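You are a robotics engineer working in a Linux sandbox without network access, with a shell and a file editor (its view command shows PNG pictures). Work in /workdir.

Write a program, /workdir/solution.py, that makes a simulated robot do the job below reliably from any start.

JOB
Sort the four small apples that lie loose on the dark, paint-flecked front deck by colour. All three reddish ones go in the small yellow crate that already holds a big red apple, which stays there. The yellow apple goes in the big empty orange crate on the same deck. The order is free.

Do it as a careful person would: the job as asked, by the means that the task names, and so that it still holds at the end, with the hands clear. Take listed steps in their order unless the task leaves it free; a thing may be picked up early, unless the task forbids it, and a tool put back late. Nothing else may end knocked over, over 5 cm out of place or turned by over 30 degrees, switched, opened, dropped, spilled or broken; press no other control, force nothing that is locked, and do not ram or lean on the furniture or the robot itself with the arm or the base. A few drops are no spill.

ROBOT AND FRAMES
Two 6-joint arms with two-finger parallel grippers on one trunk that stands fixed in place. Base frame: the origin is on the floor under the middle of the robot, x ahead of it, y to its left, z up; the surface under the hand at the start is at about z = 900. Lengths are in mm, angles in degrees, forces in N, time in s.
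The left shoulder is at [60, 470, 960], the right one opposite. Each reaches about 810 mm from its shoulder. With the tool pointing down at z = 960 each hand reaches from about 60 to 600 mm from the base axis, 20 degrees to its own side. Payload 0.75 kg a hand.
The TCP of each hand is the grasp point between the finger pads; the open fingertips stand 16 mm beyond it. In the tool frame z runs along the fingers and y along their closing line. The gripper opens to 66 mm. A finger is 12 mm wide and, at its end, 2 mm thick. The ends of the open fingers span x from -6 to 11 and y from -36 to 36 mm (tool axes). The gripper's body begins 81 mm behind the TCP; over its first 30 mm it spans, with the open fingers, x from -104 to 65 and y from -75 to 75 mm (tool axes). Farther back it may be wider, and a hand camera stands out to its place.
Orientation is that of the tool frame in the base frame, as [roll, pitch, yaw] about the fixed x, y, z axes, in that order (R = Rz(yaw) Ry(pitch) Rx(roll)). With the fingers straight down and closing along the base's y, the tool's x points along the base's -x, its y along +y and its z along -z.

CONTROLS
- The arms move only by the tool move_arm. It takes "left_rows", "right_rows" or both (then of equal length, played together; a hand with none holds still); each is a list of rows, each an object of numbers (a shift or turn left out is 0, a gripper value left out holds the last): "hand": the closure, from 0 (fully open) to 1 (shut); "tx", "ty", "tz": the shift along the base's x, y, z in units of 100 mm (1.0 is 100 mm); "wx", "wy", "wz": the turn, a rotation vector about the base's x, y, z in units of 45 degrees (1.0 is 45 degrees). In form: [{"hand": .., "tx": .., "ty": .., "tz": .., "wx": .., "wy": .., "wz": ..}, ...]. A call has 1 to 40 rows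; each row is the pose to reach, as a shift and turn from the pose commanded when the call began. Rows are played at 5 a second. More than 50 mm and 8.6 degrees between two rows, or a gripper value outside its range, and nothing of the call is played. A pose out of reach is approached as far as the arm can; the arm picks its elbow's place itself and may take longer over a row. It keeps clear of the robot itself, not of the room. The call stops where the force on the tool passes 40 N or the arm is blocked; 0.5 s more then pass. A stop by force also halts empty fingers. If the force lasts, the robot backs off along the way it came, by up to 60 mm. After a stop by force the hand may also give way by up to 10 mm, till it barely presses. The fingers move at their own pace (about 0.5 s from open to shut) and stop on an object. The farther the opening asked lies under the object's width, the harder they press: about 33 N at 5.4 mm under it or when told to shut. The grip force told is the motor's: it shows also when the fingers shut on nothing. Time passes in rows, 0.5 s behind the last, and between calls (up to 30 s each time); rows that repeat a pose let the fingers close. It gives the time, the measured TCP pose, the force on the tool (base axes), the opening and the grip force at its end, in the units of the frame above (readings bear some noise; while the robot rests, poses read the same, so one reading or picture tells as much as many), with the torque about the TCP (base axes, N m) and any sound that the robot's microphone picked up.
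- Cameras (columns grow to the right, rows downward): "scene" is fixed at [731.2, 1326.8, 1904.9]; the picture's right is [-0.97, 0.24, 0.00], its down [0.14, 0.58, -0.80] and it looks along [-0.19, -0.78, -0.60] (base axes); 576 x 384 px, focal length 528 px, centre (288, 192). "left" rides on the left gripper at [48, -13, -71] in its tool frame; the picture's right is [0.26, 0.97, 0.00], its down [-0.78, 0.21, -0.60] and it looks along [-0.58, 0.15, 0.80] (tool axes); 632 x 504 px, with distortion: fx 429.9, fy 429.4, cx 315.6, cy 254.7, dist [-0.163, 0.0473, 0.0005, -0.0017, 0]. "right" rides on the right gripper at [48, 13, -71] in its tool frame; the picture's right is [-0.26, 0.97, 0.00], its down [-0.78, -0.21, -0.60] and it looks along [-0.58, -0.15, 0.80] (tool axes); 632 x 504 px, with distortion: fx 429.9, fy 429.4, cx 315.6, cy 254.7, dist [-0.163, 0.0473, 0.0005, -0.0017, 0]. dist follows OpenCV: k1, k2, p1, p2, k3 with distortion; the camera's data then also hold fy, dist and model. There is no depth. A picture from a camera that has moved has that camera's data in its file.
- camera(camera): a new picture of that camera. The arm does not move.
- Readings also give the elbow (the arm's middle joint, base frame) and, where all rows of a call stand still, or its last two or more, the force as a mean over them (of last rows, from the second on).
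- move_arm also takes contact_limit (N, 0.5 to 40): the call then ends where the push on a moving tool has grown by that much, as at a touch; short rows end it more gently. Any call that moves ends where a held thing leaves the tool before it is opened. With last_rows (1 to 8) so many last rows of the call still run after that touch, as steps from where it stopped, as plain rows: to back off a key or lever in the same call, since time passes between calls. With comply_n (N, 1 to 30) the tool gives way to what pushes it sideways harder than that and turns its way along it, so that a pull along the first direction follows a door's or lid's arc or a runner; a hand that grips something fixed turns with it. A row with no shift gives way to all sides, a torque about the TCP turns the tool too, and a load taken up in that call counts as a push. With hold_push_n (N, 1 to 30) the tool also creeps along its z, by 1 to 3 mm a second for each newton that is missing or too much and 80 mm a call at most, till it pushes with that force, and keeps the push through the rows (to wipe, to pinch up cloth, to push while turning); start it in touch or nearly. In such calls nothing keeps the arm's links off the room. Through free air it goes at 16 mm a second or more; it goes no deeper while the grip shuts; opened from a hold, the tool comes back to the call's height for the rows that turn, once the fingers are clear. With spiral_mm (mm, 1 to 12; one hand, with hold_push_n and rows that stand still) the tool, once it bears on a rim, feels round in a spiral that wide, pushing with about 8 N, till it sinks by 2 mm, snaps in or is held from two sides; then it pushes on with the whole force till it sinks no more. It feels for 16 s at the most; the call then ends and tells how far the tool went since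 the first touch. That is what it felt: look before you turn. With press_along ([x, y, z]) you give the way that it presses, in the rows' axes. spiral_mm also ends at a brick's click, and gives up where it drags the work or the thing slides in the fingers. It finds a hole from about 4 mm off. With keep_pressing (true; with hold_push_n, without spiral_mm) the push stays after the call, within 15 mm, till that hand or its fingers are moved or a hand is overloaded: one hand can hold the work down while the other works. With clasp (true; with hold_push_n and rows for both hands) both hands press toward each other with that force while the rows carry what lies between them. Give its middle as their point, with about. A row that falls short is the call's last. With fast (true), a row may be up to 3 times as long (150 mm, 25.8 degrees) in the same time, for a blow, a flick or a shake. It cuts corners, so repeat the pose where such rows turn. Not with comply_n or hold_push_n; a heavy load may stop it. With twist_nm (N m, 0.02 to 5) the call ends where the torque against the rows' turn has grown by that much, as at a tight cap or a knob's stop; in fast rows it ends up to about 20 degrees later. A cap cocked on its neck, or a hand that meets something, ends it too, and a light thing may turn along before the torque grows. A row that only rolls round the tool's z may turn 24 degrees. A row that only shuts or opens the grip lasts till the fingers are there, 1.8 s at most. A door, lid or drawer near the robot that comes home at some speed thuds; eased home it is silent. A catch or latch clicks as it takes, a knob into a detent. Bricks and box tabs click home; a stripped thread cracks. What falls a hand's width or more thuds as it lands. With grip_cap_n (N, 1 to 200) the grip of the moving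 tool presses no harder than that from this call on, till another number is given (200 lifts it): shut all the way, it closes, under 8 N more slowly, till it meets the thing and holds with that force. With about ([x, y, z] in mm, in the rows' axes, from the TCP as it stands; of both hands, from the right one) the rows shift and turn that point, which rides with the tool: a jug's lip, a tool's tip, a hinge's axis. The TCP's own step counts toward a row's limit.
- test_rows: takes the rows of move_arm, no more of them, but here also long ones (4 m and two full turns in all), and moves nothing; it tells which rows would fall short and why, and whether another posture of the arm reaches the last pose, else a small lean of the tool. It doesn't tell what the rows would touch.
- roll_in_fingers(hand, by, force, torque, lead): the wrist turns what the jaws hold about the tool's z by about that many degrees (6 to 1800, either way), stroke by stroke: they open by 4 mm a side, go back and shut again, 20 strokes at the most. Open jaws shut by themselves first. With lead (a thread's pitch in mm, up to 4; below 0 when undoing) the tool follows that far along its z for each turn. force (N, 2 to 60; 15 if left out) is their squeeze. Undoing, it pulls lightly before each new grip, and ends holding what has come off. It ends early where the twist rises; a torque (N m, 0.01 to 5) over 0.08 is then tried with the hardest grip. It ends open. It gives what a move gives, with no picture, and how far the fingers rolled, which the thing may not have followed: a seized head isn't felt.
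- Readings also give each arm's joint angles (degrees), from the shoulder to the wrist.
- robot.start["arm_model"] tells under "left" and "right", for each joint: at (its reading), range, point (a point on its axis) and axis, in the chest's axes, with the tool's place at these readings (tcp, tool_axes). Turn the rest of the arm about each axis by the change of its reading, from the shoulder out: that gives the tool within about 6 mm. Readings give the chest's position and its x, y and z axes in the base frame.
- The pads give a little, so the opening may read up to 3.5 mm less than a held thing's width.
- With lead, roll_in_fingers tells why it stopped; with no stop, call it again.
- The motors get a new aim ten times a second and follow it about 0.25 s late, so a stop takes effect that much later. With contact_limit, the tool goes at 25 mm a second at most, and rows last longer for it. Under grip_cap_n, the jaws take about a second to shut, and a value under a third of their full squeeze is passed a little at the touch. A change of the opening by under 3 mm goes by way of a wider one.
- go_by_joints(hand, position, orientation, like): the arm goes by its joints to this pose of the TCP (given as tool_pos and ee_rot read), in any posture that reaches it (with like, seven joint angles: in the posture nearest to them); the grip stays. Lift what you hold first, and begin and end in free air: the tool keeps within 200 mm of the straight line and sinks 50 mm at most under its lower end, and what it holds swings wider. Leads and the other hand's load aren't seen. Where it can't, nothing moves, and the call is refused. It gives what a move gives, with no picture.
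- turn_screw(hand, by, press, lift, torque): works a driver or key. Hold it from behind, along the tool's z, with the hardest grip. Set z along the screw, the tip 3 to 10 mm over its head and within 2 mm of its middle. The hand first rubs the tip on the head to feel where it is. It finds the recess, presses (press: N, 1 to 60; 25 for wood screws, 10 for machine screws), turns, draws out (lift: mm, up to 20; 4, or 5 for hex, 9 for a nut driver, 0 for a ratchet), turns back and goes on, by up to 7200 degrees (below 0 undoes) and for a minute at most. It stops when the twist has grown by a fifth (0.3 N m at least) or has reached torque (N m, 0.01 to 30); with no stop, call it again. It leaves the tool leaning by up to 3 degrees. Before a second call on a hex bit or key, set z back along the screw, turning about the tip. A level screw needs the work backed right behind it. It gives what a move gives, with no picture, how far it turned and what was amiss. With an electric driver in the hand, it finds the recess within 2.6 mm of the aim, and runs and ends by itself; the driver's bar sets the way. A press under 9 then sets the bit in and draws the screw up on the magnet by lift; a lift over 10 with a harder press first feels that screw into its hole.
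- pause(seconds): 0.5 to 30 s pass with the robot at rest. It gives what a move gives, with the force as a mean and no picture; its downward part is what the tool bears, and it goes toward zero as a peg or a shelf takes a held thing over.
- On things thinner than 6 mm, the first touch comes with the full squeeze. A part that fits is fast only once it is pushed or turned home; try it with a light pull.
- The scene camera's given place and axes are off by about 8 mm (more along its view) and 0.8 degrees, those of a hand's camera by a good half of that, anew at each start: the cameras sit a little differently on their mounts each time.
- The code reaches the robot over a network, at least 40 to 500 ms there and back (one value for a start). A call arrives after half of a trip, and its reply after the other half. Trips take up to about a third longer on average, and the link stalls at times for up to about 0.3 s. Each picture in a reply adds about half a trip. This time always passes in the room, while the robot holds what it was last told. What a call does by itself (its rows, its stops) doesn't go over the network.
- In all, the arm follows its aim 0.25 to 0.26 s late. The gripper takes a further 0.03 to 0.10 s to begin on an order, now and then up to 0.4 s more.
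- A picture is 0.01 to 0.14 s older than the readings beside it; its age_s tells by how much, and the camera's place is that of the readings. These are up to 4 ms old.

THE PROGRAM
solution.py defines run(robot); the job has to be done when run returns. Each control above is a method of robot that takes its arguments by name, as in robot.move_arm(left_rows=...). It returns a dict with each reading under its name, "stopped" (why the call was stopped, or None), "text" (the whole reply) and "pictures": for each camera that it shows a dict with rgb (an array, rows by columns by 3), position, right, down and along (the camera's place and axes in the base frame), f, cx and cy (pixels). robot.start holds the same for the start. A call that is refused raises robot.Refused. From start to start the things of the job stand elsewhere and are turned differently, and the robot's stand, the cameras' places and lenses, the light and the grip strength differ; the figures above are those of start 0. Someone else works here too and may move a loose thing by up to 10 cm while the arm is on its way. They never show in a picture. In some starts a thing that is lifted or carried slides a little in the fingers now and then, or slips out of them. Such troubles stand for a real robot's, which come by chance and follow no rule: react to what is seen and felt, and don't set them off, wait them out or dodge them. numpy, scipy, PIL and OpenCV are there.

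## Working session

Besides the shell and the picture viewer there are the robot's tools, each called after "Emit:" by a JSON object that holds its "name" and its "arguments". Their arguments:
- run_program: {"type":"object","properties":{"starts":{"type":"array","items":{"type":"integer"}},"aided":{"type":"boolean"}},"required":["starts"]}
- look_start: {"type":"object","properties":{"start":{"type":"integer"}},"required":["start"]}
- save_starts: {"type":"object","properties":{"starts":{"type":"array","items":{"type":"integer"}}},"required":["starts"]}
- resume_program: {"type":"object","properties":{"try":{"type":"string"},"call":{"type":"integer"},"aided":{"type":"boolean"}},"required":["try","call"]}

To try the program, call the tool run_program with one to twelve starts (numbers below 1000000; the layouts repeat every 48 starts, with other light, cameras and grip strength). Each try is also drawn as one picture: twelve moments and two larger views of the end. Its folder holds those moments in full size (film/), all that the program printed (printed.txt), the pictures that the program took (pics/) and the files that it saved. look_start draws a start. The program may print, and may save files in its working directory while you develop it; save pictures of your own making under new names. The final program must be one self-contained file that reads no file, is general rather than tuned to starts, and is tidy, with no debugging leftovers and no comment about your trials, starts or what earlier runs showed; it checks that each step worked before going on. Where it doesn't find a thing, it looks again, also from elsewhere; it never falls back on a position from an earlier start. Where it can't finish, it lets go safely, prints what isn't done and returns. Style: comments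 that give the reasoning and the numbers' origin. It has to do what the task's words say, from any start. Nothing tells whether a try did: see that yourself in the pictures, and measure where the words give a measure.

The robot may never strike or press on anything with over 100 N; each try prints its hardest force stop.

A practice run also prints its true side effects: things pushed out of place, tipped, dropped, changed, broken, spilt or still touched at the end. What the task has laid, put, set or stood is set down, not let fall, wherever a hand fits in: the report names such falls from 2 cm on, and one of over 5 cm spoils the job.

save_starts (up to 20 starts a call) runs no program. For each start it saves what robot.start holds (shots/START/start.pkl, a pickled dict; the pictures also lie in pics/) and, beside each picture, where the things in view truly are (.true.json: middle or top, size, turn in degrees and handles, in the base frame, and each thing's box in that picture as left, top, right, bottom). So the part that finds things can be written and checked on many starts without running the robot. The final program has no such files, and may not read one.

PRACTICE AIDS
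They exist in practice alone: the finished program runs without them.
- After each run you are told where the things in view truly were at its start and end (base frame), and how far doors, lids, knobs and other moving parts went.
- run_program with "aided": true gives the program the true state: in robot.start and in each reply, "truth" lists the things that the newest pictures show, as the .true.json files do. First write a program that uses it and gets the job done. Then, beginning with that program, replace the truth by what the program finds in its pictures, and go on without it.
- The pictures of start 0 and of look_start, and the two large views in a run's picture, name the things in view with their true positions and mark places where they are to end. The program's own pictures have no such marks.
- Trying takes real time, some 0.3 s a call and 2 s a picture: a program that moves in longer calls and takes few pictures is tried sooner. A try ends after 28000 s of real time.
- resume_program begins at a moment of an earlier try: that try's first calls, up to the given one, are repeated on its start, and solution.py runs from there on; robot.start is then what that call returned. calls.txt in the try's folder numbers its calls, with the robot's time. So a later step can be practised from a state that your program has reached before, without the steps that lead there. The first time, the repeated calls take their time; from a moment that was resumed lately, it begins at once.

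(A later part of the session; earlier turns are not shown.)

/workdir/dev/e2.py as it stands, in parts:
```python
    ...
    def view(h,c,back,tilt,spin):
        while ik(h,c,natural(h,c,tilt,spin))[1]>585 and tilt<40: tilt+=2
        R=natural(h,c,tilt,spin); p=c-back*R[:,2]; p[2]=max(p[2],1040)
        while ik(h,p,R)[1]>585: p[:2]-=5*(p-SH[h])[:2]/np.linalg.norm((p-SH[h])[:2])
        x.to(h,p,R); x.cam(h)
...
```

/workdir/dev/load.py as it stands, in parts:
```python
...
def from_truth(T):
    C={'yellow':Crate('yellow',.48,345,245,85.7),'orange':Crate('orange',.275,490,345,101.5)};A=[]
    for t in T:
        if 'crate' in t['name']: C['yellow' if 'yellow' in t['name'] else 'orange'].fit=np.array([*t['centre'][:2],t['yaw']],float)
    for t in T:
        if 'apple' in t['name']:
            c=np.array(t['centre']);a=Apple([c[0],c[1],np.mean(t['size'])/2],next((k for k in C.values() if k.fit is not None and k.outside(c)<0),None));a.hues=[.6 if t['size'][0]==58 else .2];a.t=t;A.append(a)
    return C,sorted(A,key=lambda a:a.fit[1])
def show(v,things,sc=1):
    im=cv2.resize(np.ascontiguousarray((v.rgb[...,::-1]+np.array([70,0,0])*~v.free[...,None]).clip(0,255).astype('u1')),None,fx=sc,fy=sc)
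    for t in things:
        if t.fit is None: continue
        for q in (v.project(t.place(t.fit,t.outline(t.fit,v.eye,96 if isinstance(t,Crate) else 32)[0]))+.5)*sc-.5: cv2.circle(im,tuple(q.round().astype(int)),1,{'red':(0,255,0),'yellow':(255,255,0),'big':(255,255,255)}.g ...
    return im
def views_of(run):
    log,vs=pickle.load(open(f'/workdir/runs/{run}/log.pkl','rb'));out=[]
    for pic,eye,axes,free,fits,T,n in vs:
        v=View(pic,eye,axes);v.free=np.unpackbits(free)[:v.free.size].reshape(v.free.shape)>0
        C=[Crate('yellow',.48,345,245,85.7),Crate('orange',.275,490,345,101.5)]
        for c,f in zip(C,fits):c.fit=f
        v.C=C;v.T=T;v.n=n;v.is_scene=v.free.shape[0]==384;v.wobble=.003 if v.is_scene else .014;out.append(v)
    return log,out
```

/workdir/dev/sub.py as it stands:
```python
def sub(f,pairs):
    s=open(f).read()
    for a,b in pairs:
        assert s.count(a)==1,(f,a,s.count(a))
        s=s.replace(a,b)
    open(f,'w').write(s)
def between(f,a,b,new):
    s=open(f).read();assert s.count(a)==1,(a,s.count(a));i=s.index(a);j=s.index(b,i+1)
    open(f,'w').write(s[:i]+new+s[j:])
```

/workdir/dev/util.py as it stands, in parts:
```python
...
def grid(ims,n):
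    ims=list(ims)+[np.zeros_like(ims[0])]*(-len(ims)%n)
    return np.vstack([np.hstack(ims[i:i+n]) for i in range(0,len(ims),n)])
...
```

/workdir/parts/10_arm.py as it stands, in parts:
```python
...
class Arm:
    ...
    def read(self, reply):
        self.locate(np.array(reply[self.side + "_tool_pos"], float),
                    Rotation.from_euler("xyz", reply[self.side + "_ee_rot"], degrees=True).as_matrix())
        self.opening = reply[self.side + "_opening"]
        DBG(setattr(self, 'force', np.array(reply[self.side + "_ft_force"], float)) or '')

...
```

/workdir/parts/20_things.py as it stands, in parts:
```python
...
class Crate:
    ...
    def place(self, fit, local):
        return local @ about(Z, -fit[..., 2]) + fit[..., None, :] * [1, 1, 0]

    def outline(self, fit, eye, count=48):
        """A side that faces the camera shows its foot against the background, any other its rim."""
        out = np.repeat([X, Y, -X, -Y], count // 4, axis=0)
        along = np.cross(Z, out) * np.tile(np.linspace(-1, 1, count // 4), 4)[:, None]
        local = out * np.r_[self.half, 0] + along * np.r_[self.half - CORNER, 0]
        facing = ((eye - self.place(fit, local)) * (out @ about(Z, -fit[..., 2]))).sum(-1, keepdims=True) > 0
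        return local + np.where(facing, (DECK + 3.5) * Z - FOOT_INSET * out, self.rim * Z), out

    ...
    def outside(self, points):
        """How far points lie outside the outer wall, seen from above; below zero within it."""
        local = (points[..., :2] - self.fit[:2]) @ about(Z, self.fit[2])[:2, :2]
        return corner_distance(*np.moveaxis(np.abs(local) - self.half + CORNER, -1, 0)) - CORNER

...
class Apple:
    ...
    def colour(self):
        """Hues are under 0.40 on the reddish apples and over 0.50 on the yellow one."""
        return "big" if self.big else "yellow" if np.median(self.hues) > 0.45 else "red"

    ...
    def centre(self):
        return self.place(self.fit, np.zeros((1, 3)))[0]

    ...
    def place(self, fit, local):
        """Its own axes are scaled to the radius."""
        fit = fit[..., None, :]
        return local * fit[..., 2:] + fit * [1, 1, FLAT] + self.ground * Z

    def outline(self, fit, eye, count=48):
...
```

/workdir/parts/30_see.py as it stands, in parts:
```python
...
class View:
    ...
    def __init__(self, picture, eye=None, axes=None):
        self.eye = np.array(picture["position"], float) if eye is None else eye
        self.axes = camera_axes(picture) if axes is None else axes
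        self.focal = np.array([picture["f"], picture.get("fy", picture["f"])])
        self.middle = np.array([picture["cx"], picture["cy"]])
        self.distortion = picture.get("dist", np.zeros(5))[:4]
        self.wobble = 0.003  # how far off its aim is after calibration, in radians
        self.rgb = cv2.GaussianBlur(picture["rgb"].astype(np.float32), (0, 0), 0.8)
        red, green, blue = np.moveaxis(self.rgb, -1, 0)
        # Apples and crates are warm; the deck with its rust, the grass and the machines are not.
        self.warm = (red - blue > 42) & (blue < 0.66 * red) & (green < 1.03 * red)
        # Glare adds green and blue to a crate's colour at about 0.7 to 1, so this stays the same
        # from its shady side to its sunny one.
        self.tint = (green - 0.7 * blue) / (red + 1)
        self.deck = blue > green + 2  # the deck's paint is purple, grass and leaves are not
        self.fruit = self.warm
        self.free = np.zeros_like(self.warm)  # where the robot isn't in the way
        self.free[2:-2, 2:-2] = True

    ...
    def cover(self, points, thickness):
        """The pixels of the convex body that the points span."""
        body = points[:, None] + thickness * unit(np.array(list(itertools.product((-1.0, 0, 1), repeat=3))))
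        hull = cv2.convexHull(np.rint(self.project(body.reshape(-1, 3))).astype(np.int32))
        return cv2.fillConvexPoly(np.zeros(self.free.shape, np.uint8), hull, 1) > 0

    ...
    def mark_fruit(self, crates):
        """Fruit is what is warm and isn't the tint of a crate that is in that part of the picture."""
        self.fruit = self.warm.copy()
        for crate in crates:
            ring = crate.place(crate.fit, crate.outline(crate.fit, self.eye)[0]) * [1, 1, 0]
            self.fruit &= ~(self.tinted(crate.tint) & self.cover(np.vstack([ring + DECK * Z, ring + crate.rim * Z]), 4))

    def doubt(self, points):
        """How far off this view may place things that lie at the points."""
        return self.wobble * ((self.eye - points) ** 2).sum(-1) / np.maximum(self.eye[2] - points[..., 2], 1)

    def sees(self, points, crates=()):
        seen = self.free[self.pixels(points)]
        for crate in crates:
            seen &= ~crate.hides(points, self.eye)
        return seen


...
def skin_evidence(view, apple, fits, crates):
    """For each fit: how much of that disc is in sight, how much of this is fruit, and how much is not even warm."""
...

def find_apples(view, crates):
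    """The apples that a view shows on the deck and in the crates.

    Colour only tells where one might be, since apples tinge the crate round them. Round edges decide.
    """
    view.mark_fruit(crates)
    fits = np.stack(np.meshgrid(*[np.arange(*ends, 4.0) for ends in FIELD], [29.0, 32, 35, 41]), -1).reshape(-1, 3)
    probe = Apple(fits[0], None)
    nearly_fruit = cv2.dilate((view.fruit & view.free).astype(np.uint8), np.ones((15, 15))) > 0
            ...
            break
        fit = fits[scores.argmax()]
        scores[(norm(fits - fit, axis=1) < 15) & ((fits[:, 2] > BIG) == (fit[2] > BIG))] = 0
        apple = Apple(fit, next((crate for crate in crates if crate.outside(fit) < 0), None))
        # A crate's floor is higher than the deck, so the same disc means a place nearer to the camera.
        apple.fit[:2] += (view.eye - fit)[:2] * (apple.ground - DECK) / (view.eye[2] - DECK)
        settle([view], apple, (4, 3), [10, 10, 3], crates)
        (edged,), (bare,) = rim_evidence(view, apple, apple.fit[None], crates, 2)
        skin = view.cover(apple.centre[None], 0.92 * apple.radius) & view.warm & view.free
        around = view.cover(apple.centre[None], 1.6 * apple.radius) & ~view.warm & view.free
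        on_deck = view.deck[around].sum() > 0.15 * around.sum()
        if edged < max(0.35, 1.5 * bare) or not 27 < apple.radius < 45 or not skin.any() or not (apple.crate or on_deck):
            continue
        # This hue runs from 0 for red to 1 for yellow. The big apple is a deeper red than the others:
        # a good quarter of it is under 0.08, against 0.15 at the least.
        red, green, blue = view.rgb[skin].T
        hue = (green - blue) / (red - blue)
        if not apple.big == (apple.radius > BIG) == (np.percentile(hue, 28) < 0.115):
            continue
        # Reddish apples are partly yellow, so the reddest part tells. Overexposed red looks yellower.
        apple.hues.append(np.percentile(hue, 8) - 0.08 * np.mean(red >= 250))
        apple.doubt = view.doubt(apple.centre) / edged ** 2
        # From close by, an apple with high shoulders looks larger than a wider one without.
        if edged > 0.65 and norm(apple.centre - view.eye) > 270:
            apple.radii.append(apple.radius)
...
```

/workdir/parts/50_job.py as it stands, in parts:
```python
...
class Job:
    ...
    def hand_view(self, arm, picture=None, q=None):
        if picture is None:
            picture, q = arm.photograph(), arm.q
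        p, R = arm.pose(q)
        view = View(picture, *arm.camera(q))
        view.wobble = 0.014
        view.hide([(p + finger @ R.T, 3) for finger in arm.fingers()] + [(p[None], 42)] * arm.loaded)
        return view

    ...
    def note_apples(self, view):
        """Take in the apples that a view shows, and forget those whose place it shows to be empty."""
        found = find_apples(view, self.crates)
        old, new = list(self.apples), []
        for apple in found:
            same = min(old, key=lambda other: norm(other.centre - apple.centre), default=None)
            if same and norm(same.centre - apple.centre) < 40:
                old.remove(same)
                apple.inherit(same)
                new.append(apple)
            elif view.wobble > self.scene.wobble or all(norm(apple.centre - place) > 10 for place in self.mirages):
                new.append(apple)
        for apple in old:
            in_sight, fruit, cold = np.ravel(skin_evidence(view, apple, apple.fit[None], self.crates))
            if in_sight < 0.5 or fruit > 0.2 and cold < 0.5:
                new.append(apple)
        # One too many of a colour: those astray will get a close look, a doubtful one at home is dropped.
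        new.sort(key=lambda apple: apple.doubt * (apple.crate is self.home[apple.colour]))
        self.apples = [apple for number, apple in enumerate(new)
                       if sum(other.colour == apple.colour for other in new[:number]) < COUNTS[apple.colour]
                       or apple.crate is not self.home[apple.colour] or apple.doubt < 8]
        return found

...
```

```bash
cat /tmp/d0.txt /tmp/d1.txt
```

```text
009_start4#86s MISS 60.0 yellow 1.00
009_start4#111s MISS 66.0 yellow 1.00
009_start4#116s MISS 66.0 yellow 1.00
009_start4#116h WRONG big yellow 80.0 [18.6 10.9 -0.9] [37. 10.  0.  0.  0.  1.  3.] doubt 112.4
009_start4#127s MISS 66.0 yellow 1.00
009_start4#136s MISS 66.0 yellow 1.00
009_start4#147s MISS 66.0 yellow 1.00
009_start4#168s MISS 66.0 yellow 1.00
009_start4#172s MISS 66.0 yellow 1.00
009_start4#197h MISS 80.0 yellow 0.64
009_start4#217h WRONG yellow orange 58.0 [-16.1  -9.7  -1.2] [57. 18. 93. 88. 12. 55. 65.] doubt 21.9
009_start4#217h MISS 58.0 orange 1.00
009_start4#225h WRONG red orange 61.0 [  0.1 -18.9  -0.1] [ 72.  28. 100.  57.   0.  24.  33.] doubt 14.9
009_start4#225h WRONG yellow orange 58.0 [-16.2 -19.6   1.5] [ 91.   9. 100.  82.  18.  61.  67.] doubt 10.3
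009_start4#225h MISS 58.0 orange 1.00
009_start4#225h MISS 61.0 orange 1.00
009_start4#235s MISS 66.0 yellow 1.00
009_start4#239s MISS 66.0 yellow 1.00
009_start4#264h MISS 80.0 yellow 0.64
009_start4#284h WRONG yellow orange 58.0 [-15.4 -11.1  -0.3] [57. 15. 89. 76. 24. 53. 66.] doubt 22.1
009_start4#284h MISS 58.0 orange 1.00
009_start4#292h WRONG red orange 61.0 [ -1.8 -20.1   1.6] [ 87.  13. 100.  64.   4.  16.  31.] doubt 10.3
009_start4#292h WRONG yellow orange 58.0 [-15.9 -19.5   1.4] [ 82.  18. 100.  79.  21.  55.  68.] doubt 12.9
009_start4#292h WRONG red None 58.0 [-128.6 -108.7    0.6] [38. 22. 43. 92.  0. 25. 30.] doubt 60.0
009_start4#292h MISS 58.0 orange 1.00
009_start4#292h MISS 61.0 orange 1.00
009_start4#293s MISS 66.0 yellow 1.00
009_start4#299s MISS 66.0 yellow 1.00
009_start4#303s MISS 66.0 yellow 1.00
009_start4#327h MISS 80.0 yellow 0.64
009_start4#347h WRONG yellow orange 58.0 [-15.8  -9.6  -1.4] [56. 16. 89. 88. 12. 56. 65.] doubt 22.8
009_start4#347h MISS 58.0 orange 1.00
009_start4#354h WRONG red orange 61.0 [ -4.3 -19.    1.7] [ 89.  11. 100.  50.   4.  21.  30.] doubt 9.8
009_start4#354h WRONG yellow orange 58.0 [-16.4 -19.9   1.5] [ 91.   9. 100.  79.  21.  61.  67.] doubt 10.6
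009_start4#354h MISS 58.0 orange 1.00
009_start4#354h MISS 61.0 orange 1.00
009_start4#364s MISS 66.0 yellow 1.00
009_start4#368s MISS 66.0 yellow 1.00
009_start9#144s MISS 60.0 orange 1.00
009_start9#156s MISS 60.0 orange 1.00
009_start9#183s MISS 60.0 orange 1.00
009_start9#226h MISS 60.0 orange 0.93
009_start9#248h MISS 66.0 yellow 0.61
009_start9#274s MISS 60.0 orange 1.00
009_start9#291h WRONG red orange 60.0 [15.8  4.1  1.9] [40. 13. 57. 81.  0. 27. 45.] doubt 33.9
009_start9#291h MISS 60.0 orange 0.89
009_start9#313h MISS 66.0 yellow 0.61
009_start9#315h MISS 66.0 yellow 0.86
009_start9#371h WRONG red yellow 66.0 [ -1.3 -15.   -5.8] [ 61.  39. 100.  57.   0.  25.  35.] doubt 13.9
009_start9#371h MISS 66.0 yellow 0.75
009_start9#378h MISS 66.0 yellow 0.68
009_start9#400s MISS 60.0 orange 1.00
009_start13#26h MISS 58.0 None 1.00
009_start13#64h WRONG red None 60.0 [16.1 15.6  3.7] [ 76.  15.  96. 100.   0.  17.  26.] doubt 15.4
009_start13#64h MISS 60.0 None 1.00
009_start13#64h MISS 61.0 None 1.00
009_start13#92h MISS 58.0 None 1.00
009_start13#153s MISS 60.0 orange 1.00
009_start13#153h WRONG red None 61.0 [26.2  7.2  6.4] [ 88.   9. 100. 100.   0.  21.  33.] doubt 6.4
009_start13#153h MISS 61.0 None 0.79
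009_start13#154s MISS 60.0 orange 1.00
009_start13#164s MISS 60.0 orange 1.00
009_start13#164h WRONG red None 61.0 [24.4  6.7  5.6] [ 91.   0. 100. 100.   0.  23.  32.] doubt 5.9
009_start13#164h MISS 61.0 None 0.79
009_start13#165s MISS 66.0 yellow 1.00
009_start13#225h WRONG red yellow 66.0 [-14.7  -4.2  -0.8] [68. 10. 93. 92.  0. 20. 31.] doubt 25.2
009_start13#225h MISS 66.0 yellow 0.79
009_start13#244h WRONG red orange 60.0 [ 7.4 18.5 -0.3] [ 65.  35. 100.  64.   0.  25.  35.] doubt 20.0
009_start13#244h MISS 60.0 orange 1.00
009_start13#255h MISS 60.0 orange 0.75
009_start13#278h MISS 60.0 orange 1.00
009_start13#287h WRONG red yellow 66.0 [-15.8  -4.6  -1.1] [66. 12. 93. 92.  0. 20. 31.] doubt 27.0
009_start13#287h MISS 66.0 yellow 0.79
009_start13#306h WRONG red orange 60.0 [ 7.4 15.1 -0.9] [ 77.  23. 100.  82.   7.  29.  43.] doubt 14.2
009_start13#306h MISS 60.0 orange 1.00
009_start13#317h MISS 60.0 orange 0.75
009_start13#349h WRONG red yellow 66.0 [-15.4  -4.7  -1. ] [ 55.  23. 100.  89.   0.  20.  31.] doubt 38.4
009_start13#349h MISS 66.0 yellow 0.79
009_start13#368h WRONG red orange 60.0 [ 6.5 19.2 -0.7] [ 63.  37. 100.  64.   0.  20.  35.] doubt 21.8
009_start13#368h MISS 60.0 orange 1.00
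009_start19#22h MISS 58.0 None 1.00
009_start19#115h WRONG red None 61.0 [ -6.2 -16.6   4.1] [ 56.   0.  68. 100.   0.  22.  27.] doubt 14.9
009_start19#144h MISS 61.0 None 0.93
009_start19#189s MISS 60.0 orange 1.00
009_start19#200s MISS 60.0 orange 1.00
009_start19#217s MISS 60.0 orange 1.00
009_start19#225s MISS 60.0 orange 1.00
009_start19#279s MISS 60.0 orange 1.00
time 1.6536542734253072 7.354253053665161 428
008_start2#56h WRONG big yellow 80.0 [-23.1  18.1   2.8] [36. 23. 61. 76.  0. -0.  4.] doubt 106.1
008_start2#75h MISS 80.0 yellow 0.79
008_start2#82h WRONG big yellow 80.0 [-20.   -8.5   1.3] [57.  6.  0.  0.  0. -2.  3.] doubt 46.4
008_start2#105h MISS 60.0 yellow 0.61
008_start2#131s MISS 61.0 yellow 1.00
009_start1#75s MISS 60.0 yellow 0.75
009_start1#78s MISS 60.0 yellow 0.79
009_start1#128s MISS 66.0 yellow 1.00
009_start1#146s MISS 66.0 yellow 1.00
009_start1#156s MISS 66.0 yellow 0.96
009_start6#22h WRONG big yellow 80.0 [15.4 -7.1  3.1] [ 83.  10. 100.  96.   0.  -2.   3.] doubt 15.6
009_start6#22h MISS 80.0 yellow 1.00
009_start6#29h WRONG red None 60.0 [  0.3 -16.1   2.3] [ 56.  10.  75. 100.   0.  27.  35.] doubt 24.6
009_start6#29h MISS 60.0 None 0.93
009_start6#84h WRONG big yellow 80.0 [20.9 10.9 -0.1] [40.  7. 71. 95.  0. -1.  1.] doubt 74.6
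009_start6#84h MISS 60.0 yellow 1.00
009_start6#103h MISS 61.0 yellow 1.00
009_start11#18h WRONG red None 66.0 [-15.5   1.4  -0.2] [100.   0. 100. 100.   0.  23.  35.] doubt 4.3
009_start11#18h MISS 66.0 None 1.00
009_start11#18h WRONG yellow None 58.0 [-14.9   8.8   1.7] [ 53.   0.  57. 100.   0.  55.  60.] doubt 28.0
009_start11#18h WRONG red None 61.0 [-14.8   1.6   2.4] [ 44.   0.  46. 100.   0.  20.  24.] doubt 28.7
009_start11#18h MISS 61.0 None 0.64
009_start11#18h MISS 58.0 None 0.82
009_start11#56h WRONG red None 60.0 [-11.9  12.9   2.2] [ 56.   0.  61. 100.   0.  26.  30.] doubt 14.3
009_start11#56h MISS 60.0 None 0.61
009_start11#105h WRONG red yellow 61.0 [-15.8   6.6   2. ] [ 97.   3. 100.  68.   0.  27.  30.] doubt 4.1
009_start11#105h MISS 61.0 yellow 1.00
009_start11#136h WRONG red yellow 61.0 [-15.4   6.2   1.9] [ 93.   7. 100.  64.   0.  22.  30.] doubt 5.0
009_start11#136h MISS 61.0 yellow 1.00
009_start15#59h WRONG red None 66.0 [12.9 12.9 -0.8] [35.  6. 43. 92.  0. 27. 39.] doubt 53.9
S0 WRONG red None 58.0 [ 9.7 -7.8  1.7] [ 53.   0.  57. 100.   0.  25.  38.] doubt 29.1
time 1.8676213756684334 5.625979423522949 217
```

```bash
cd /workdir && python - <<'E'
exec(open('dev/sub.py').read())
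sub('parts/30_see.py',[('''        skin = view.cover(apple.centre[None], 0.92 * apple.radius) & view.warm & view.free
''','''        red, green, blue = skin_colours(view, apple, crates).T
'''),('or not skin.any() or','or len(red) < 100 or'),('''        red, green, blue = view.rgb[skin].T
''',''),
('''def find_apples(''','''def skin_colours(view, apple, crates):
    """Colours from all over the apple's disc, keeping clear of any crate's rim in front of it."""
    local = apple.outline(apple.fit, view.eye)[0] * np.sqrt(np.linspace(0.02, 0.85, 20))[:, None, None]
    disc = apple.place(apple.fit, local.reshape(-1, 3))
    pixels = view.pixels(disc)
    return view.rgb[pixels][view.warm[pixels] & view.sees(disc) & view.sees(disc - 10 * Z, crates)]


def find_apples(''')])
E
cat > /tmp/fr.py <<'E'
exec(open('/workdir/dev/load.py').read())
import collections
np.set_printoptions(precision=2)
for run in sorted(glob.glob('runs/00[89]*')):
    G=collections.defaultdict(list)
    for v in views_of(run[5:])[1]:
        v.mark_fruit(v.C)
        for b in from_truth(v.T)[1]:
            b.crate=next((c for c in v.C if c.outside(b.fit)<0),None)
            if b.crate and b.t['centre'][2]<950:
                s,f,c=np.ravel(skin_evidence(v,b,b.fit[None],v.C))
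                if s>.5:G[(b.t['size'][0],b.crate.colour[0],'s' if v.is_scene else 'h')].append(f)
    print(run,{k:round(float(min(x)),2) for k,x in G.items() if min(x)<.45})
E
python /tmp/fr.py & python dev/dettest.py scenes; wait
```

```text
runs/008_start2 {(61.0, 'y', 'h'): 0.41, (66.0, 'y', 'h'): 0.39, (66.0, 'y', 's'): 0.18}
runs/009_start1 {(66.0, 'y', 's'): 0.41}
runs/009_start11 {}
runs/009_start13 {(66.0, 'y', 'h'): 0.43, (60.0, 'o', 'h'): 0.33, (60.0, 'o', 's'): 0.43}
runs/009_start15 {(66.0, 'y', 'h'): 0.39}
runs/009_start19 {(60.0, 'o', 's'): 0.39}
runs/009_start4 {(58.0, 'o', 'h'): 0.43, (61.0, 'o', 'h'): 0.31, (66.0, 'y', 'h'): 0.14}
runs/009_start6 {}
runs/009_start9 {(60.0, 'o', 's'): 0.21, (61.0, 'o', 'h'): 0.26, (61.0, 'o', 's'): 0.21, (66.0, 'y', 'h'): 0.0}
time 2.6065250992774964 5.727045297622681 20
```

```bash
cd /workdir && python - <<'E'
exec(open('dev/sub.py').read())
sub('parts/30_see.py',[('''        self.wobble = 0.003  # how far off its aim is after calibration, in radians
''','''        self.from_hand = False
'''),('''        """How far off this view may place things that lie at the points."""
        return self.wobble *''','''        """How far off this view may place things that lie at the points."""
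        wobble = 0.014 if self.from_hand else 0.003  # how far off its aim is after calibration, in radians
        return wobble *''')])
sub('parts/50_job.py',[('view.wobble = 0.014','view.from_hand = True'),('view.wobble > self.scene.wobble','view.from_hand'),
('''            if in_sight < 0.5 or fruit > 0.2 and cold < 0.5:
                new.append(apple)
''','''            # An apple may have much the same tint as the crate that it lies in.
            if in_sight < 0.5 or fruit > (0.05 if apple.crate else 0.2) and cold < 0.5:
                apple.doubt += 5 * (view.from_hand and in_sight >= 0.5)
                new.append(apple)
''')])
sub('dev/load.py',[('v.wobble=.003 if v.is_scene else .014','v.from_hand=not v.is_scene')])
E
./build.sh && python -m pyflakes solution.py 2>/dev/null | head
```

```text
(no output)
```

Emit:
{"name": "run_program", "arguments": {"starts": [4,13], "aided": true}}

```text
start 4: the program ran to its end; ended at 422 s after 160 calls; force stops 0; side effects: none; picture: runs/010_start4/film.png
truly, at the start (base frame, mm): undersized apple middle [417.0, -137.0, 929.0], turned 103.0 degrees; yellow picking crate middle [722.0, -198.0, 942.0], turned 55.0 degrees; undersized apple middle [444.0, -308.0, 929.0], turned 99.0 degrees; undersized apple middle [452.0, -221.0, 931.0], turned 90.0 degrees; undersized apple middle [425.0, -40.0, 927.0], turned -138.0 degrees; crate middle [663.0, 356.0, 950.0], turned 71.0 degrees; apple middle [705.0, -309.0, 945.0], turned 55.0 degrees
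truly, at the end (base frame, mm): undersized apple middle [724.0, -160.0, 934.0], turned 41.0 degrees; yellow picking crate middle [722.0, -198.0, 942.0], turned 55.0 degrees; undersized apple middle [707.0, -234.0, 936.0], turned 132.0 degrees; undersized apple middle [647.0, -237.0, 938.0], turned 169.0 degrees; undersized apple middle [644.0, 395.0, 934.0], turned -87.0 degrees; crate middle [663.0, 356.0, 950.0], turned 71.0 degrees; apple middle [705.0, -309.0, 945.0], turned 55.0 degrees
All four apples are sorted.

start 13: the program ran to its end; ended at 447 s after 167 calls; force stops 0; side effects: none; picture: runs/010_start13/film.png
truly, at the start (base frame, mm): undersized apple middle [408.0, -17.0, 929.0], turned 148.0 degrees; yellow picking crate middle [675.0, -106.0, 942.0], turned 56.0 degrees; undersized apple middle [407.0, -218.0, 929.0], turned -135.0 degrees; undersized apple middle [416.0, -117.0, 931.0], turned 88.0 degrees; undersized apple middle [403.0, 96.0, 927.0], turned 64.0 degrees; crate middle [634.0, 393.0, 950.0], turned 169.0 degrees; apple middle [660.0, -217.0, 945.0], turned 56.0 degrees
truly, at the end (base frame, mm): undersized apple middle [580.0, -171.0, 936.0], turned -138.0 degrees; yellow picking crate middle [675.0, -106.0, 942.0], turned 56.0 degrees; undersized apple middle [701.0, -102.0, 936.0], turned -137.0 degrees; undersized apple middle [627.0, -93.0, 938.0], turned 105.0 degrees; undersized apple middle [567.0, 389.0, 934.0], turned 85.0 degrees; crate middle [634.0, 393.0, 950.0], turned 169.0 degrees; apple middle [660.0, -217.0, 945.0], turned 56.0 degrees
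the apple isn't where it was
All four apples are sorted.
```

```bash
cd /workdir && cat runs/010_start4/dbg.txt runs/010_start13/dbg.txt
```

```text
#33 align 0y:41/48 0o:34/35 1y:26/26 1o:7/7 2y:18/21 3y:19/20 4y:21/21 5o:10/10 6o:7/7 7y:6/6 7o:7/7 8o:8/8
#33 calib [-0.4  0.1 -0.1  1.   1.4  2.2  1.7 -1.3  1.2 -0.1 -0.6  0. ] [-1.3 -0.1  0.1  3.7 -1.7 -0.3 -3.2  1.6 -0.4 -0.5 -0.1 -0. ] [array([ 721.9, -198.7,   54.9]), array([662.4, 356.1,  70.4])] TRUE [0.1 0.7 0.1] [ 0.6 -0.1  0.6]
#34 map r[ 448. -222.   34.]±5 r[ 418. -142.   32.]±7 y[421. -38.  30.]±5 r[ 446. -309.   33.]±6 b@y[ 710. -310.   42.]±5
#38 plan left yellow [420.7 -37.6  29.6] 29.6 snug False slant 2.7 cost 0.3 0.5 q [-54.  45.  49.  -3.  65.   7.] TRUE 58.0 [ 4.3 -2.4  0.4] narrow@91
#44   seen [ 0.5  2.6 57.6] 30.7 100.0 0.0 room 15.7 off [-0.9  0.  -0.4]
#46   seen [ 2.1  1.6 34.5] 30.7 100.0 0.0 room 15.7 off [-1.4 -0.4 -1.7]
#49   grip 57.1 [ 2.3 -0.1  0.3] [-3.   4.6  1. ]
#50   held  RELERR [-2.9 -0.9 -0.6] tilt 3
#55   put 0.0 gap 24.4 24.4 spot [646.7 397.2 933.7] tip 0.0 lean 21.8 q [-7. 37. 61.  0. 60. -1.] 212.8 57.1
#56   hover [-0.6  0.9 -4.1]
#58   down  [-0.6  0.9 -0.4] [-4.4  0.1  2.7] 56.3 RELERR [-2.5 -3.9  3.7] tilt 4
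#64 map r[ 448. -222.   34.]±5 r[ 418. -142.   32.]±7 r[ 446. -309.   33.]±6 y@o[642. 395.  29.]±4 b@y[ 710. -310.   42.]±5
#69 plan right red [ 415.3 -135.4   31.8] 31.1 snug False slant 2.1 cost 6.8 4.0 q [ 44.  29.  74.  -0.  78. -18.] TRUE 60.0 [ 1.7 -1.6  0.4] narrow@90
#75   seen [ 2.3  0.9 58.7] 32.0 84.4 0.0 room 18.2 off [ 1.8 -0.8  0.9]
#77   seen [ 3.8  1.4 35.8] 32.1 87.5 0.0 room 18.2 off [ 1.3 -0.  -0.1]
#80   grip 55.4 [-0.3  0.5 -0.2] [0.1 2.6 8.2]
#81   held  RELERR [-0.2 -1.3  0.1] tilt 0
#86   put 7.9 gap 8.7 8.7 spot [ 725.9 -152.5  935. ] tip 53.4 lean 52.9 q [23. 55. 39. 15. 34.  7.] 129.6 54.1
#87   hover [ 0.3 -1.9 -6.6]
#89   down  [ 0.8 -1.3  0. ] [-0.2 -1.3  4. ] 54.1 RELERR [-4.2  1.6 -0.1] tilt 57
#95 map r[ 448. -222.   34.]±5 r[ 446. -309.   33.]±6 y@o[642. 395.  29.]±4 r@y[ 722. -163.   31.]±4 b@y[ 710. -310.   42.]±5
#98 plan right red [ 442.3 -308.5   32.8] 31.3 snug False slant 1.0 cost 8.2 3.2 q [ 24.   1. 120.  -2.  32. -24.] TRUE 61.0 [ 1.7  0.5 -0.5] narrow@53
#104   seen [-2.9 -1.7 60.6] 33.2 99.8 0.2 room 16.2 off [-0.2 -1.6  0. ]
#106   seen [ 2.8  0.6 36.8] 33.4 86.4 1.1 room 16.2 off [ 0.5 -0.6  1. ]
#109   grip 58.9 [1.6 0.5 0.8] [-9.5 -2.1  0. ]
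#110   held  RELERR [-1.2 -3.4 -0.1] tilt 1
#115   put 5.1 gap 9.1 9.1 spot [ 705.6 -226.7  935.2] tip 13.9 lean 36.9 q [ 18.  51.  39.  13.  55. -70.] 147.9 58.9
#116   hover [ 1.1 -2.  -4.9]
#118   down  [ 2.8 -2.   2.3] [23.8  7.1 11.7] 57.9 RELERR [-1.9 -5.   0.5] tilt 11
#125 map r[ 448. -222.   34.]±5 y@o[642. 395.  29.]±4 r@y[ 722. -163.   31.]±4 b@y[ 708. -312.   42.]±4 r@y[ 708. -233.   32.]±5
#128 plan right red [ 449.6 -220.9   32.7] 33.4 snug True slant 0.7 cost 5.8 1.2 q [ 36.  32.  70.  -8.  91. -27.] TRUE 66.0 [ 2.4 -0.1  1.6] narrow@64
#134   seen [ 3.9  1.5 57.3] 32.1 81.2 0.0 room 17.9 off [ 1.3  0.1 -1.4]
#136   seen [ 3.4  0.4 32.7] 32.1 87.5 0.0 room 17.9 off [ 0.2 -0.5 -3.3]
#139   grip 63.8 [ 0.4 -0.   4.1] [ 9.   7.4 -0.1]
#140   held  RELERR [ 1.4 -1.9  2.1] tilt 4
#145   put 3.7 gap 9.6 8.9 spot [ 638.8 -235.2  937.1] tip 7.1 lean 20.8 q [  27.   50.   36.  -15.   79. -120.] 155.4 63.4
#146   hover [-1.2 -1.3 -7.4]
#148   down  [ 0.3 -1.9  1.8] [-16.4  -9.3  -1.8] 63.5 RELERR [3.7 1.1 1.1] tilt 10
#151   loose? 57.0
#157 map r@y[ 645. -238.   33.]±4 y@o[642. 395.  29.]±4 r@y[ 722. -163.   31.]±4 b@y[ 708. -312.   42.]±4 r@y[ 708. -233.   32.]±5
#160 map r@y[ 645. -238.   33.]±4 y@o[642. 395.  29.]±4 r@y[ 722. -163.   31.]±4 b@y[ 708. -312.   42.]±4 r@y[ 708. -233.   32.]±5
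#160 real time 727.5
#35 align 0y:38/42 0o:38/38 1y:37/37 1o:7/7 2y:24/25 2o:3/4 3y:17/18 4y:16/16 5y:41/44 5o:6/6 6y:8/8 6o:10/10 7y:7/7 7o:10/10 8y:4/4 8o:10/10
#35 calib [ 0.4  0.2  0.1 -3.3  1.4  1.5  1.2  1.7  1.5 -0.2 -0.   0. ] [ 0.7 -0.2  0.1 -3.8 -2.7 -5.8 -4.1  2.4  1.9  0.1 -0.1 -0.1] [array([ 675.9, -113.7,   55.1]), array([639.3, 387.5, 168.7])] TRUE [-0.9  7.7  0.9] [-5.3  5.5  0.3]
#36 map r[ 408. -222.   33.]±4 r[ 414. -122.   33.]±5 y[404.  94.  30.]±5 r[410. -24.  32.]±9 b@y[ 663. -225.   42.]±4
#40 plan left yellow [405.6  92.5  29.3] 29.4 snug False slant 0.7 cost 0.0 0.2 q [-47.  35.  64.   0.  81. -16.] TRUE 58.0 [-2.6  3.5  0.6] narrow@94
#46   seen [ 2.4  0.9 58.6] 29.3 100.0 0.0 room 15.8 off [-1.4 -0.5  0.5]
#48   seen [ 2.3  1.1 36. ] 29.3 100.0 0.0 room 15.8 off [-1.2 -0.3  0.1]
#51   grip 56.1 [-0.1 -0.3 -1.4] [0.3 0.3 4.9]
#52   held  RELERR [ 1.3 -0.   0.6] tilt 3
#57   put 0.1 gap 21.5 21.5 spot [570.6 382.9 933.4] tip 0.2 lean 0.0 q [-10.  37.  60.   0.  83.   1.] 217.6 55.8
#58   hover [ 0.6  1.1 -1.4]
#60   down  [0.3 1.7 1.5] [-13.9   1.9   0.9] 55.8 RELERR [ 1.3 -1.1 -0.9] tilt 3
#66 map r[ 408. -222.   33.]±4 r[ 414. -122.   33.]±5 r[410. -24.  32.]±9 y@o[573. 384.  30.]±4 b@y[ 663. -225.   42.]±4
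#70 plan right red [ 404.7 -222.2   32.8] 31.6 snug False slant 1.4 cost 4.0 2.4 q [ 37.  -1. 127.  -7.  16.   2.] TRUE 61.0 [ 2.3  4.2 -0.5] narrow@51
#76   seen [-3.2 -0.5 62.2] 33.5 99.8 0.2 room 16.8 off [-0.3  0.2 -0.1]
#78   seen [ 2.1  0.2 35.6] 33.3 98.7 1.3 room 16.8 off [-0.6 -1.  -1.1]
#81   grip 56.4 [2.7 1.3 0.8] [-5.  -6.   2.5]
#82   held  RELERR [-1.8 -1.1  0. ] tilt 1
#87   put 3.0 gap 14.6 14.6 spot [ 700.2 -108.1  935.6] tip 14.5 lean 51.7 q [ 29.  55.  40.   5.  34. -25.] 132.7 56.4
#88   hover [-0.4  0.3 -4.6]
#90   down  [-1.1 -0.2  3.1] [-23.5 -11.8   0.5] 56.4 RELERR [-2.9 -4.4  0.3] tilt 16
#96 map r[408. -27.  32.]±8 r[ 414. -122.   33.]±5 y@o[573. 384.  30.]±4 b@y[ 663. -225.   42.]±4 r@y[ 705. -109.   33.]±4
#98 plan right red [409.1 -20.1  32. ] 31.5 snug False slant 2.9 cost 4.5 2.0 q [ 66.  44.  57. -43.  80.  90.] TRUE 60.0 [-1.1  3.1  0.2] narrow@90
#102 SETBACK the apple isn't where it was [(array([ 294.5,  471.2, 1188.7]), array([11.1, -1. ,  9.5])), (array([ 358.4,   -5.1, 1024.3]), array([ -5.9, -19.2,  -4.6]))]
#103 map r[408. -28.  32.]±9 r[ 416. -118.   33.]±3 y@o[573. 384.  30.]±4 b@y[ 663. -225.   42.]±4 r@y[ 705. -109.   33.]±4
#106 plan right red [ 415.3 -120.3   32.8] 33.3 snug True slant 0.6 cost 6.9 2.3 q [ 39.  12. 111.  38.  23. -54.] TRUE 66.0 [0.7 3.3 1.5] narrow@65
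#112   seen [ 6.5  1.7 55.6] 33.1 96.0 4.0 room 20.8 off [-0.3 -0.6  0.7]
#114   seen [ 3.  -1.2 37.3] 33.7 90.1 9.9 room 20.8 off [-1.3 -0.6  1.3]
#117   grip 63.9 [3.6 0.8 1.3] [-4.2 -3.1  3. ]
#118   held  RELERR [ 9.  10.5  0.7] tilt 4
#123   put 2.4 gap 12.6 12.5 spot [ 623.1 -109.8  937. ] tip 5.7 lean 47.1 q [ 22.  53.  40.  43.  64. -72.] 139.5 63.6
#124   hover [-0.4 -0.5 -4.3]
#126   down  [-1.4 -1.9  0.2] [-26.   -9.3   0.8] 63.6 RELERR [5.5 9.7 2.8] tilt 1
#129   loose? 57.1
#135 map r[408. -28.  32.]±9 y@o[573. 384.  30.]±4 b@y[ 663. -225.   42.]±4 r@y[ 705. -109.   33.]±4 r@y[ 629. -102.   35.]±8
#137 plan right red [409.1 -20.1  32. ] 31.5 snug False slant 3.1 cost 5.6 0.6 q [  57.   39.   58.  -14.   74. -103.] TRUE 60.0 [-1.1  3.1  0.2] narrow@90
#144   seen [ 3.1 -0.7 57.8] 32.3 100.0 0.0 room 18.1 off [-1.1 -0.8 -0.1]
#146   seen [ 3.1 -1.7 35.6] 32.5 100.0 0.0 room 18.1 off [-1.  -1.8 -0.4]
#149   grip 54.7 [ 0.1  0.8 -0.7] [1.7 4.5 7.2]
#150   held  RELERR [ 3.3 -0.2 -0.3] tilt 0
#156   put 8.4 gap 6.9 6.6 spot [ 580.  -175.2  942.5] tip 6.1 lean 10.9 q [ 27.  49.  35.   7.  88. 151.] 158.3 54.1
#157   hover [ 0.2  0.7 -1.5]
#159   down  [ 0.2 -1.  -3.5] [4.9 2.7 5.6] 54.1 RELERR [1.7 1.8 0. ] tilt 6
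#164 map r@y[ 580. -179.   31.]±4 y@o[573. 384.  30.]±4 r@y[ 705. -109.   33.]±4 r@y[ 629. -102.   35.]±8 b@y[ 663. -225.   42.]±9
#167 map r@y[ 580. -179.   31.]±4 y@o[573. 384.  30.]±4 r@y[ 705. -109.   33.]±4 r@y[ 629. -102.   35.]±8 b@y[ 663. -225.   42.]±9
#167 real time 767.5
```

View /workdir/runs/010_start13/film.png

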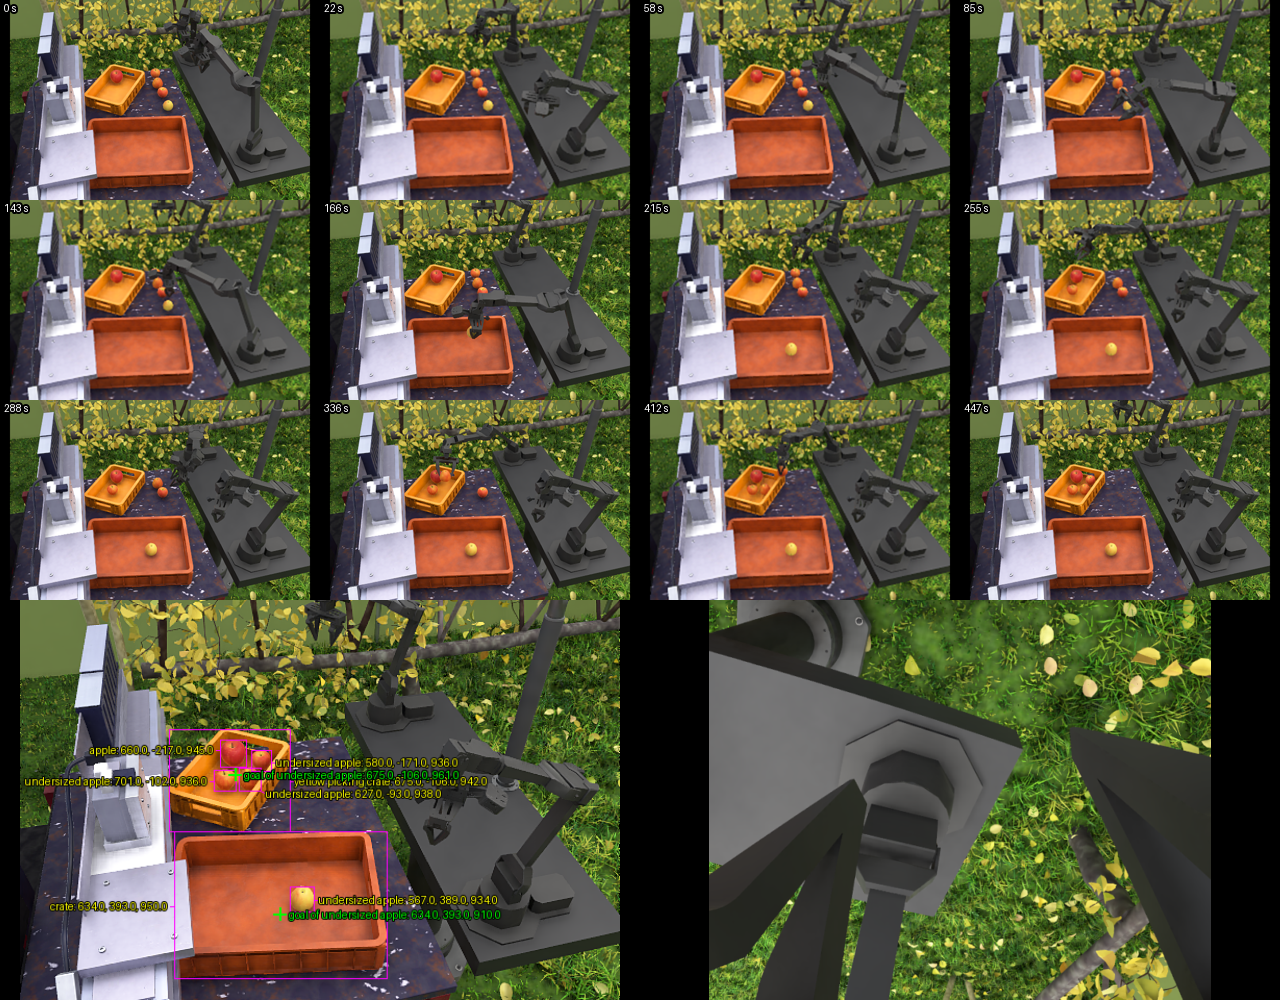

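```bash
cd /workdir && cat dev/truecal.py && cat > /tmp/v.py <<'E'
exec(open('/workdir/dev/load.py').read())
run=sys.argv[1];a,b=map(int,sys.argv[2:4]);ims=[]
for v in views_of(run)[1]:
    if a<=v.n<=b and (not v.is_scene or len(sys.argv)>4):
        ims.append(cv2.putText(cv2.resize(show(v,v.C+find_apples(v,v.C)),(632,504)),'#%d'%v.n,(5,20),0,.6,(255,255,255),2))
cv2.imwrite('g.png',grid(ims[:9],3))
E
python /tmp/v.py 010_start13 35 36
```

```text
exec(open('/workdir/dev/load.py').read())
def hand_shots(run):
    log=pickle.load(open(f'/workdir/runs/{run}/log.pkl','rb'))[0];job=Job(Fake(log[0][2]));A={a.side:a for a in job.arms};S={'left':[],'right':[]};T={}
    for i,(n,k,o) in enumerate(log):
        for t in o.get('truth') or []:T[t['size'][0]]=t
        if 'left_opening' in o:last=o
        if n=='camera' and k['camera']!='scene':
            a=A[k['camera']];a.robot.camera=lambda camera,o=o:o;pic=a.photograph();S[a.side].append(dict(i=i,pic=pic,p=a.p,R=a.R,op=last[a.side+'_opening'],T=list(T.values())))
    for h,a in A.items():
        a.mount(*find_mount(a,[log[0][2]['pictures'][h]]+[s['pic'] for s in S[h][:3]]))
        for s in S[h]:
            a.opening=s['op'];a.loaded=s['op']<65;s['v']=job.hand_view(a,s['pic'],(s['p'],s['R']));s['W']=a.wrist_axes(s['p'],s['R']);s['q']=a.joints(s['p'],s['R'])
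            C,s['A']=from_truth(s['T']);s['C']=list(C.values())
    return job,A,S,log
if __name__=='__main__':
  for run in sys.argv[1:]:
    job,A,S,log=hand_shots(run);cal=np.array(open(f'runs/{run}/dbg.txt').readline().split('[')[1].split(']')[0].split(),float).reshape(2,6)
    for h,e0 in zip(('right','left'),cal):
        e=e0.copy();SS=S[h][:30]
        V=lambda s,e:s['v'].shifted(e[:3],s['W']@e[3:],s['p'])
        for reach in(15,8,4,3):
            F=[(s,c,edges(V(s,e),c,reach)) for s in SS for c in s['C']];F=[f for f in F if len(f[2][0])>4]
            e=least_squares(lambda e:np.concatenate([misfit(V(s,e),c,c.fit,f,reach/2) for s,c,f in F]+[e/20]),e).x
        print(run,h,'online',e0,'true',e,'mount',A[h].lens-A[h].given_lens,turn_between(A[h].given_axes.T,A[h].lens_axes.T))
        for s in SS:
            if s['op']<65 and s['op']>40:
                t=min([t for t in s['T'] if t['size'][0]<70],key=lambda t:norm(t['centre']-s['p']));ax=turn(s['W']@e[3:])@s['R']
                print('    ',s['i'],int(t['size'][0]),s['q'].round(),'in hand',(t['centre']-s['p']-e[:3])@ax,s['op'])
```

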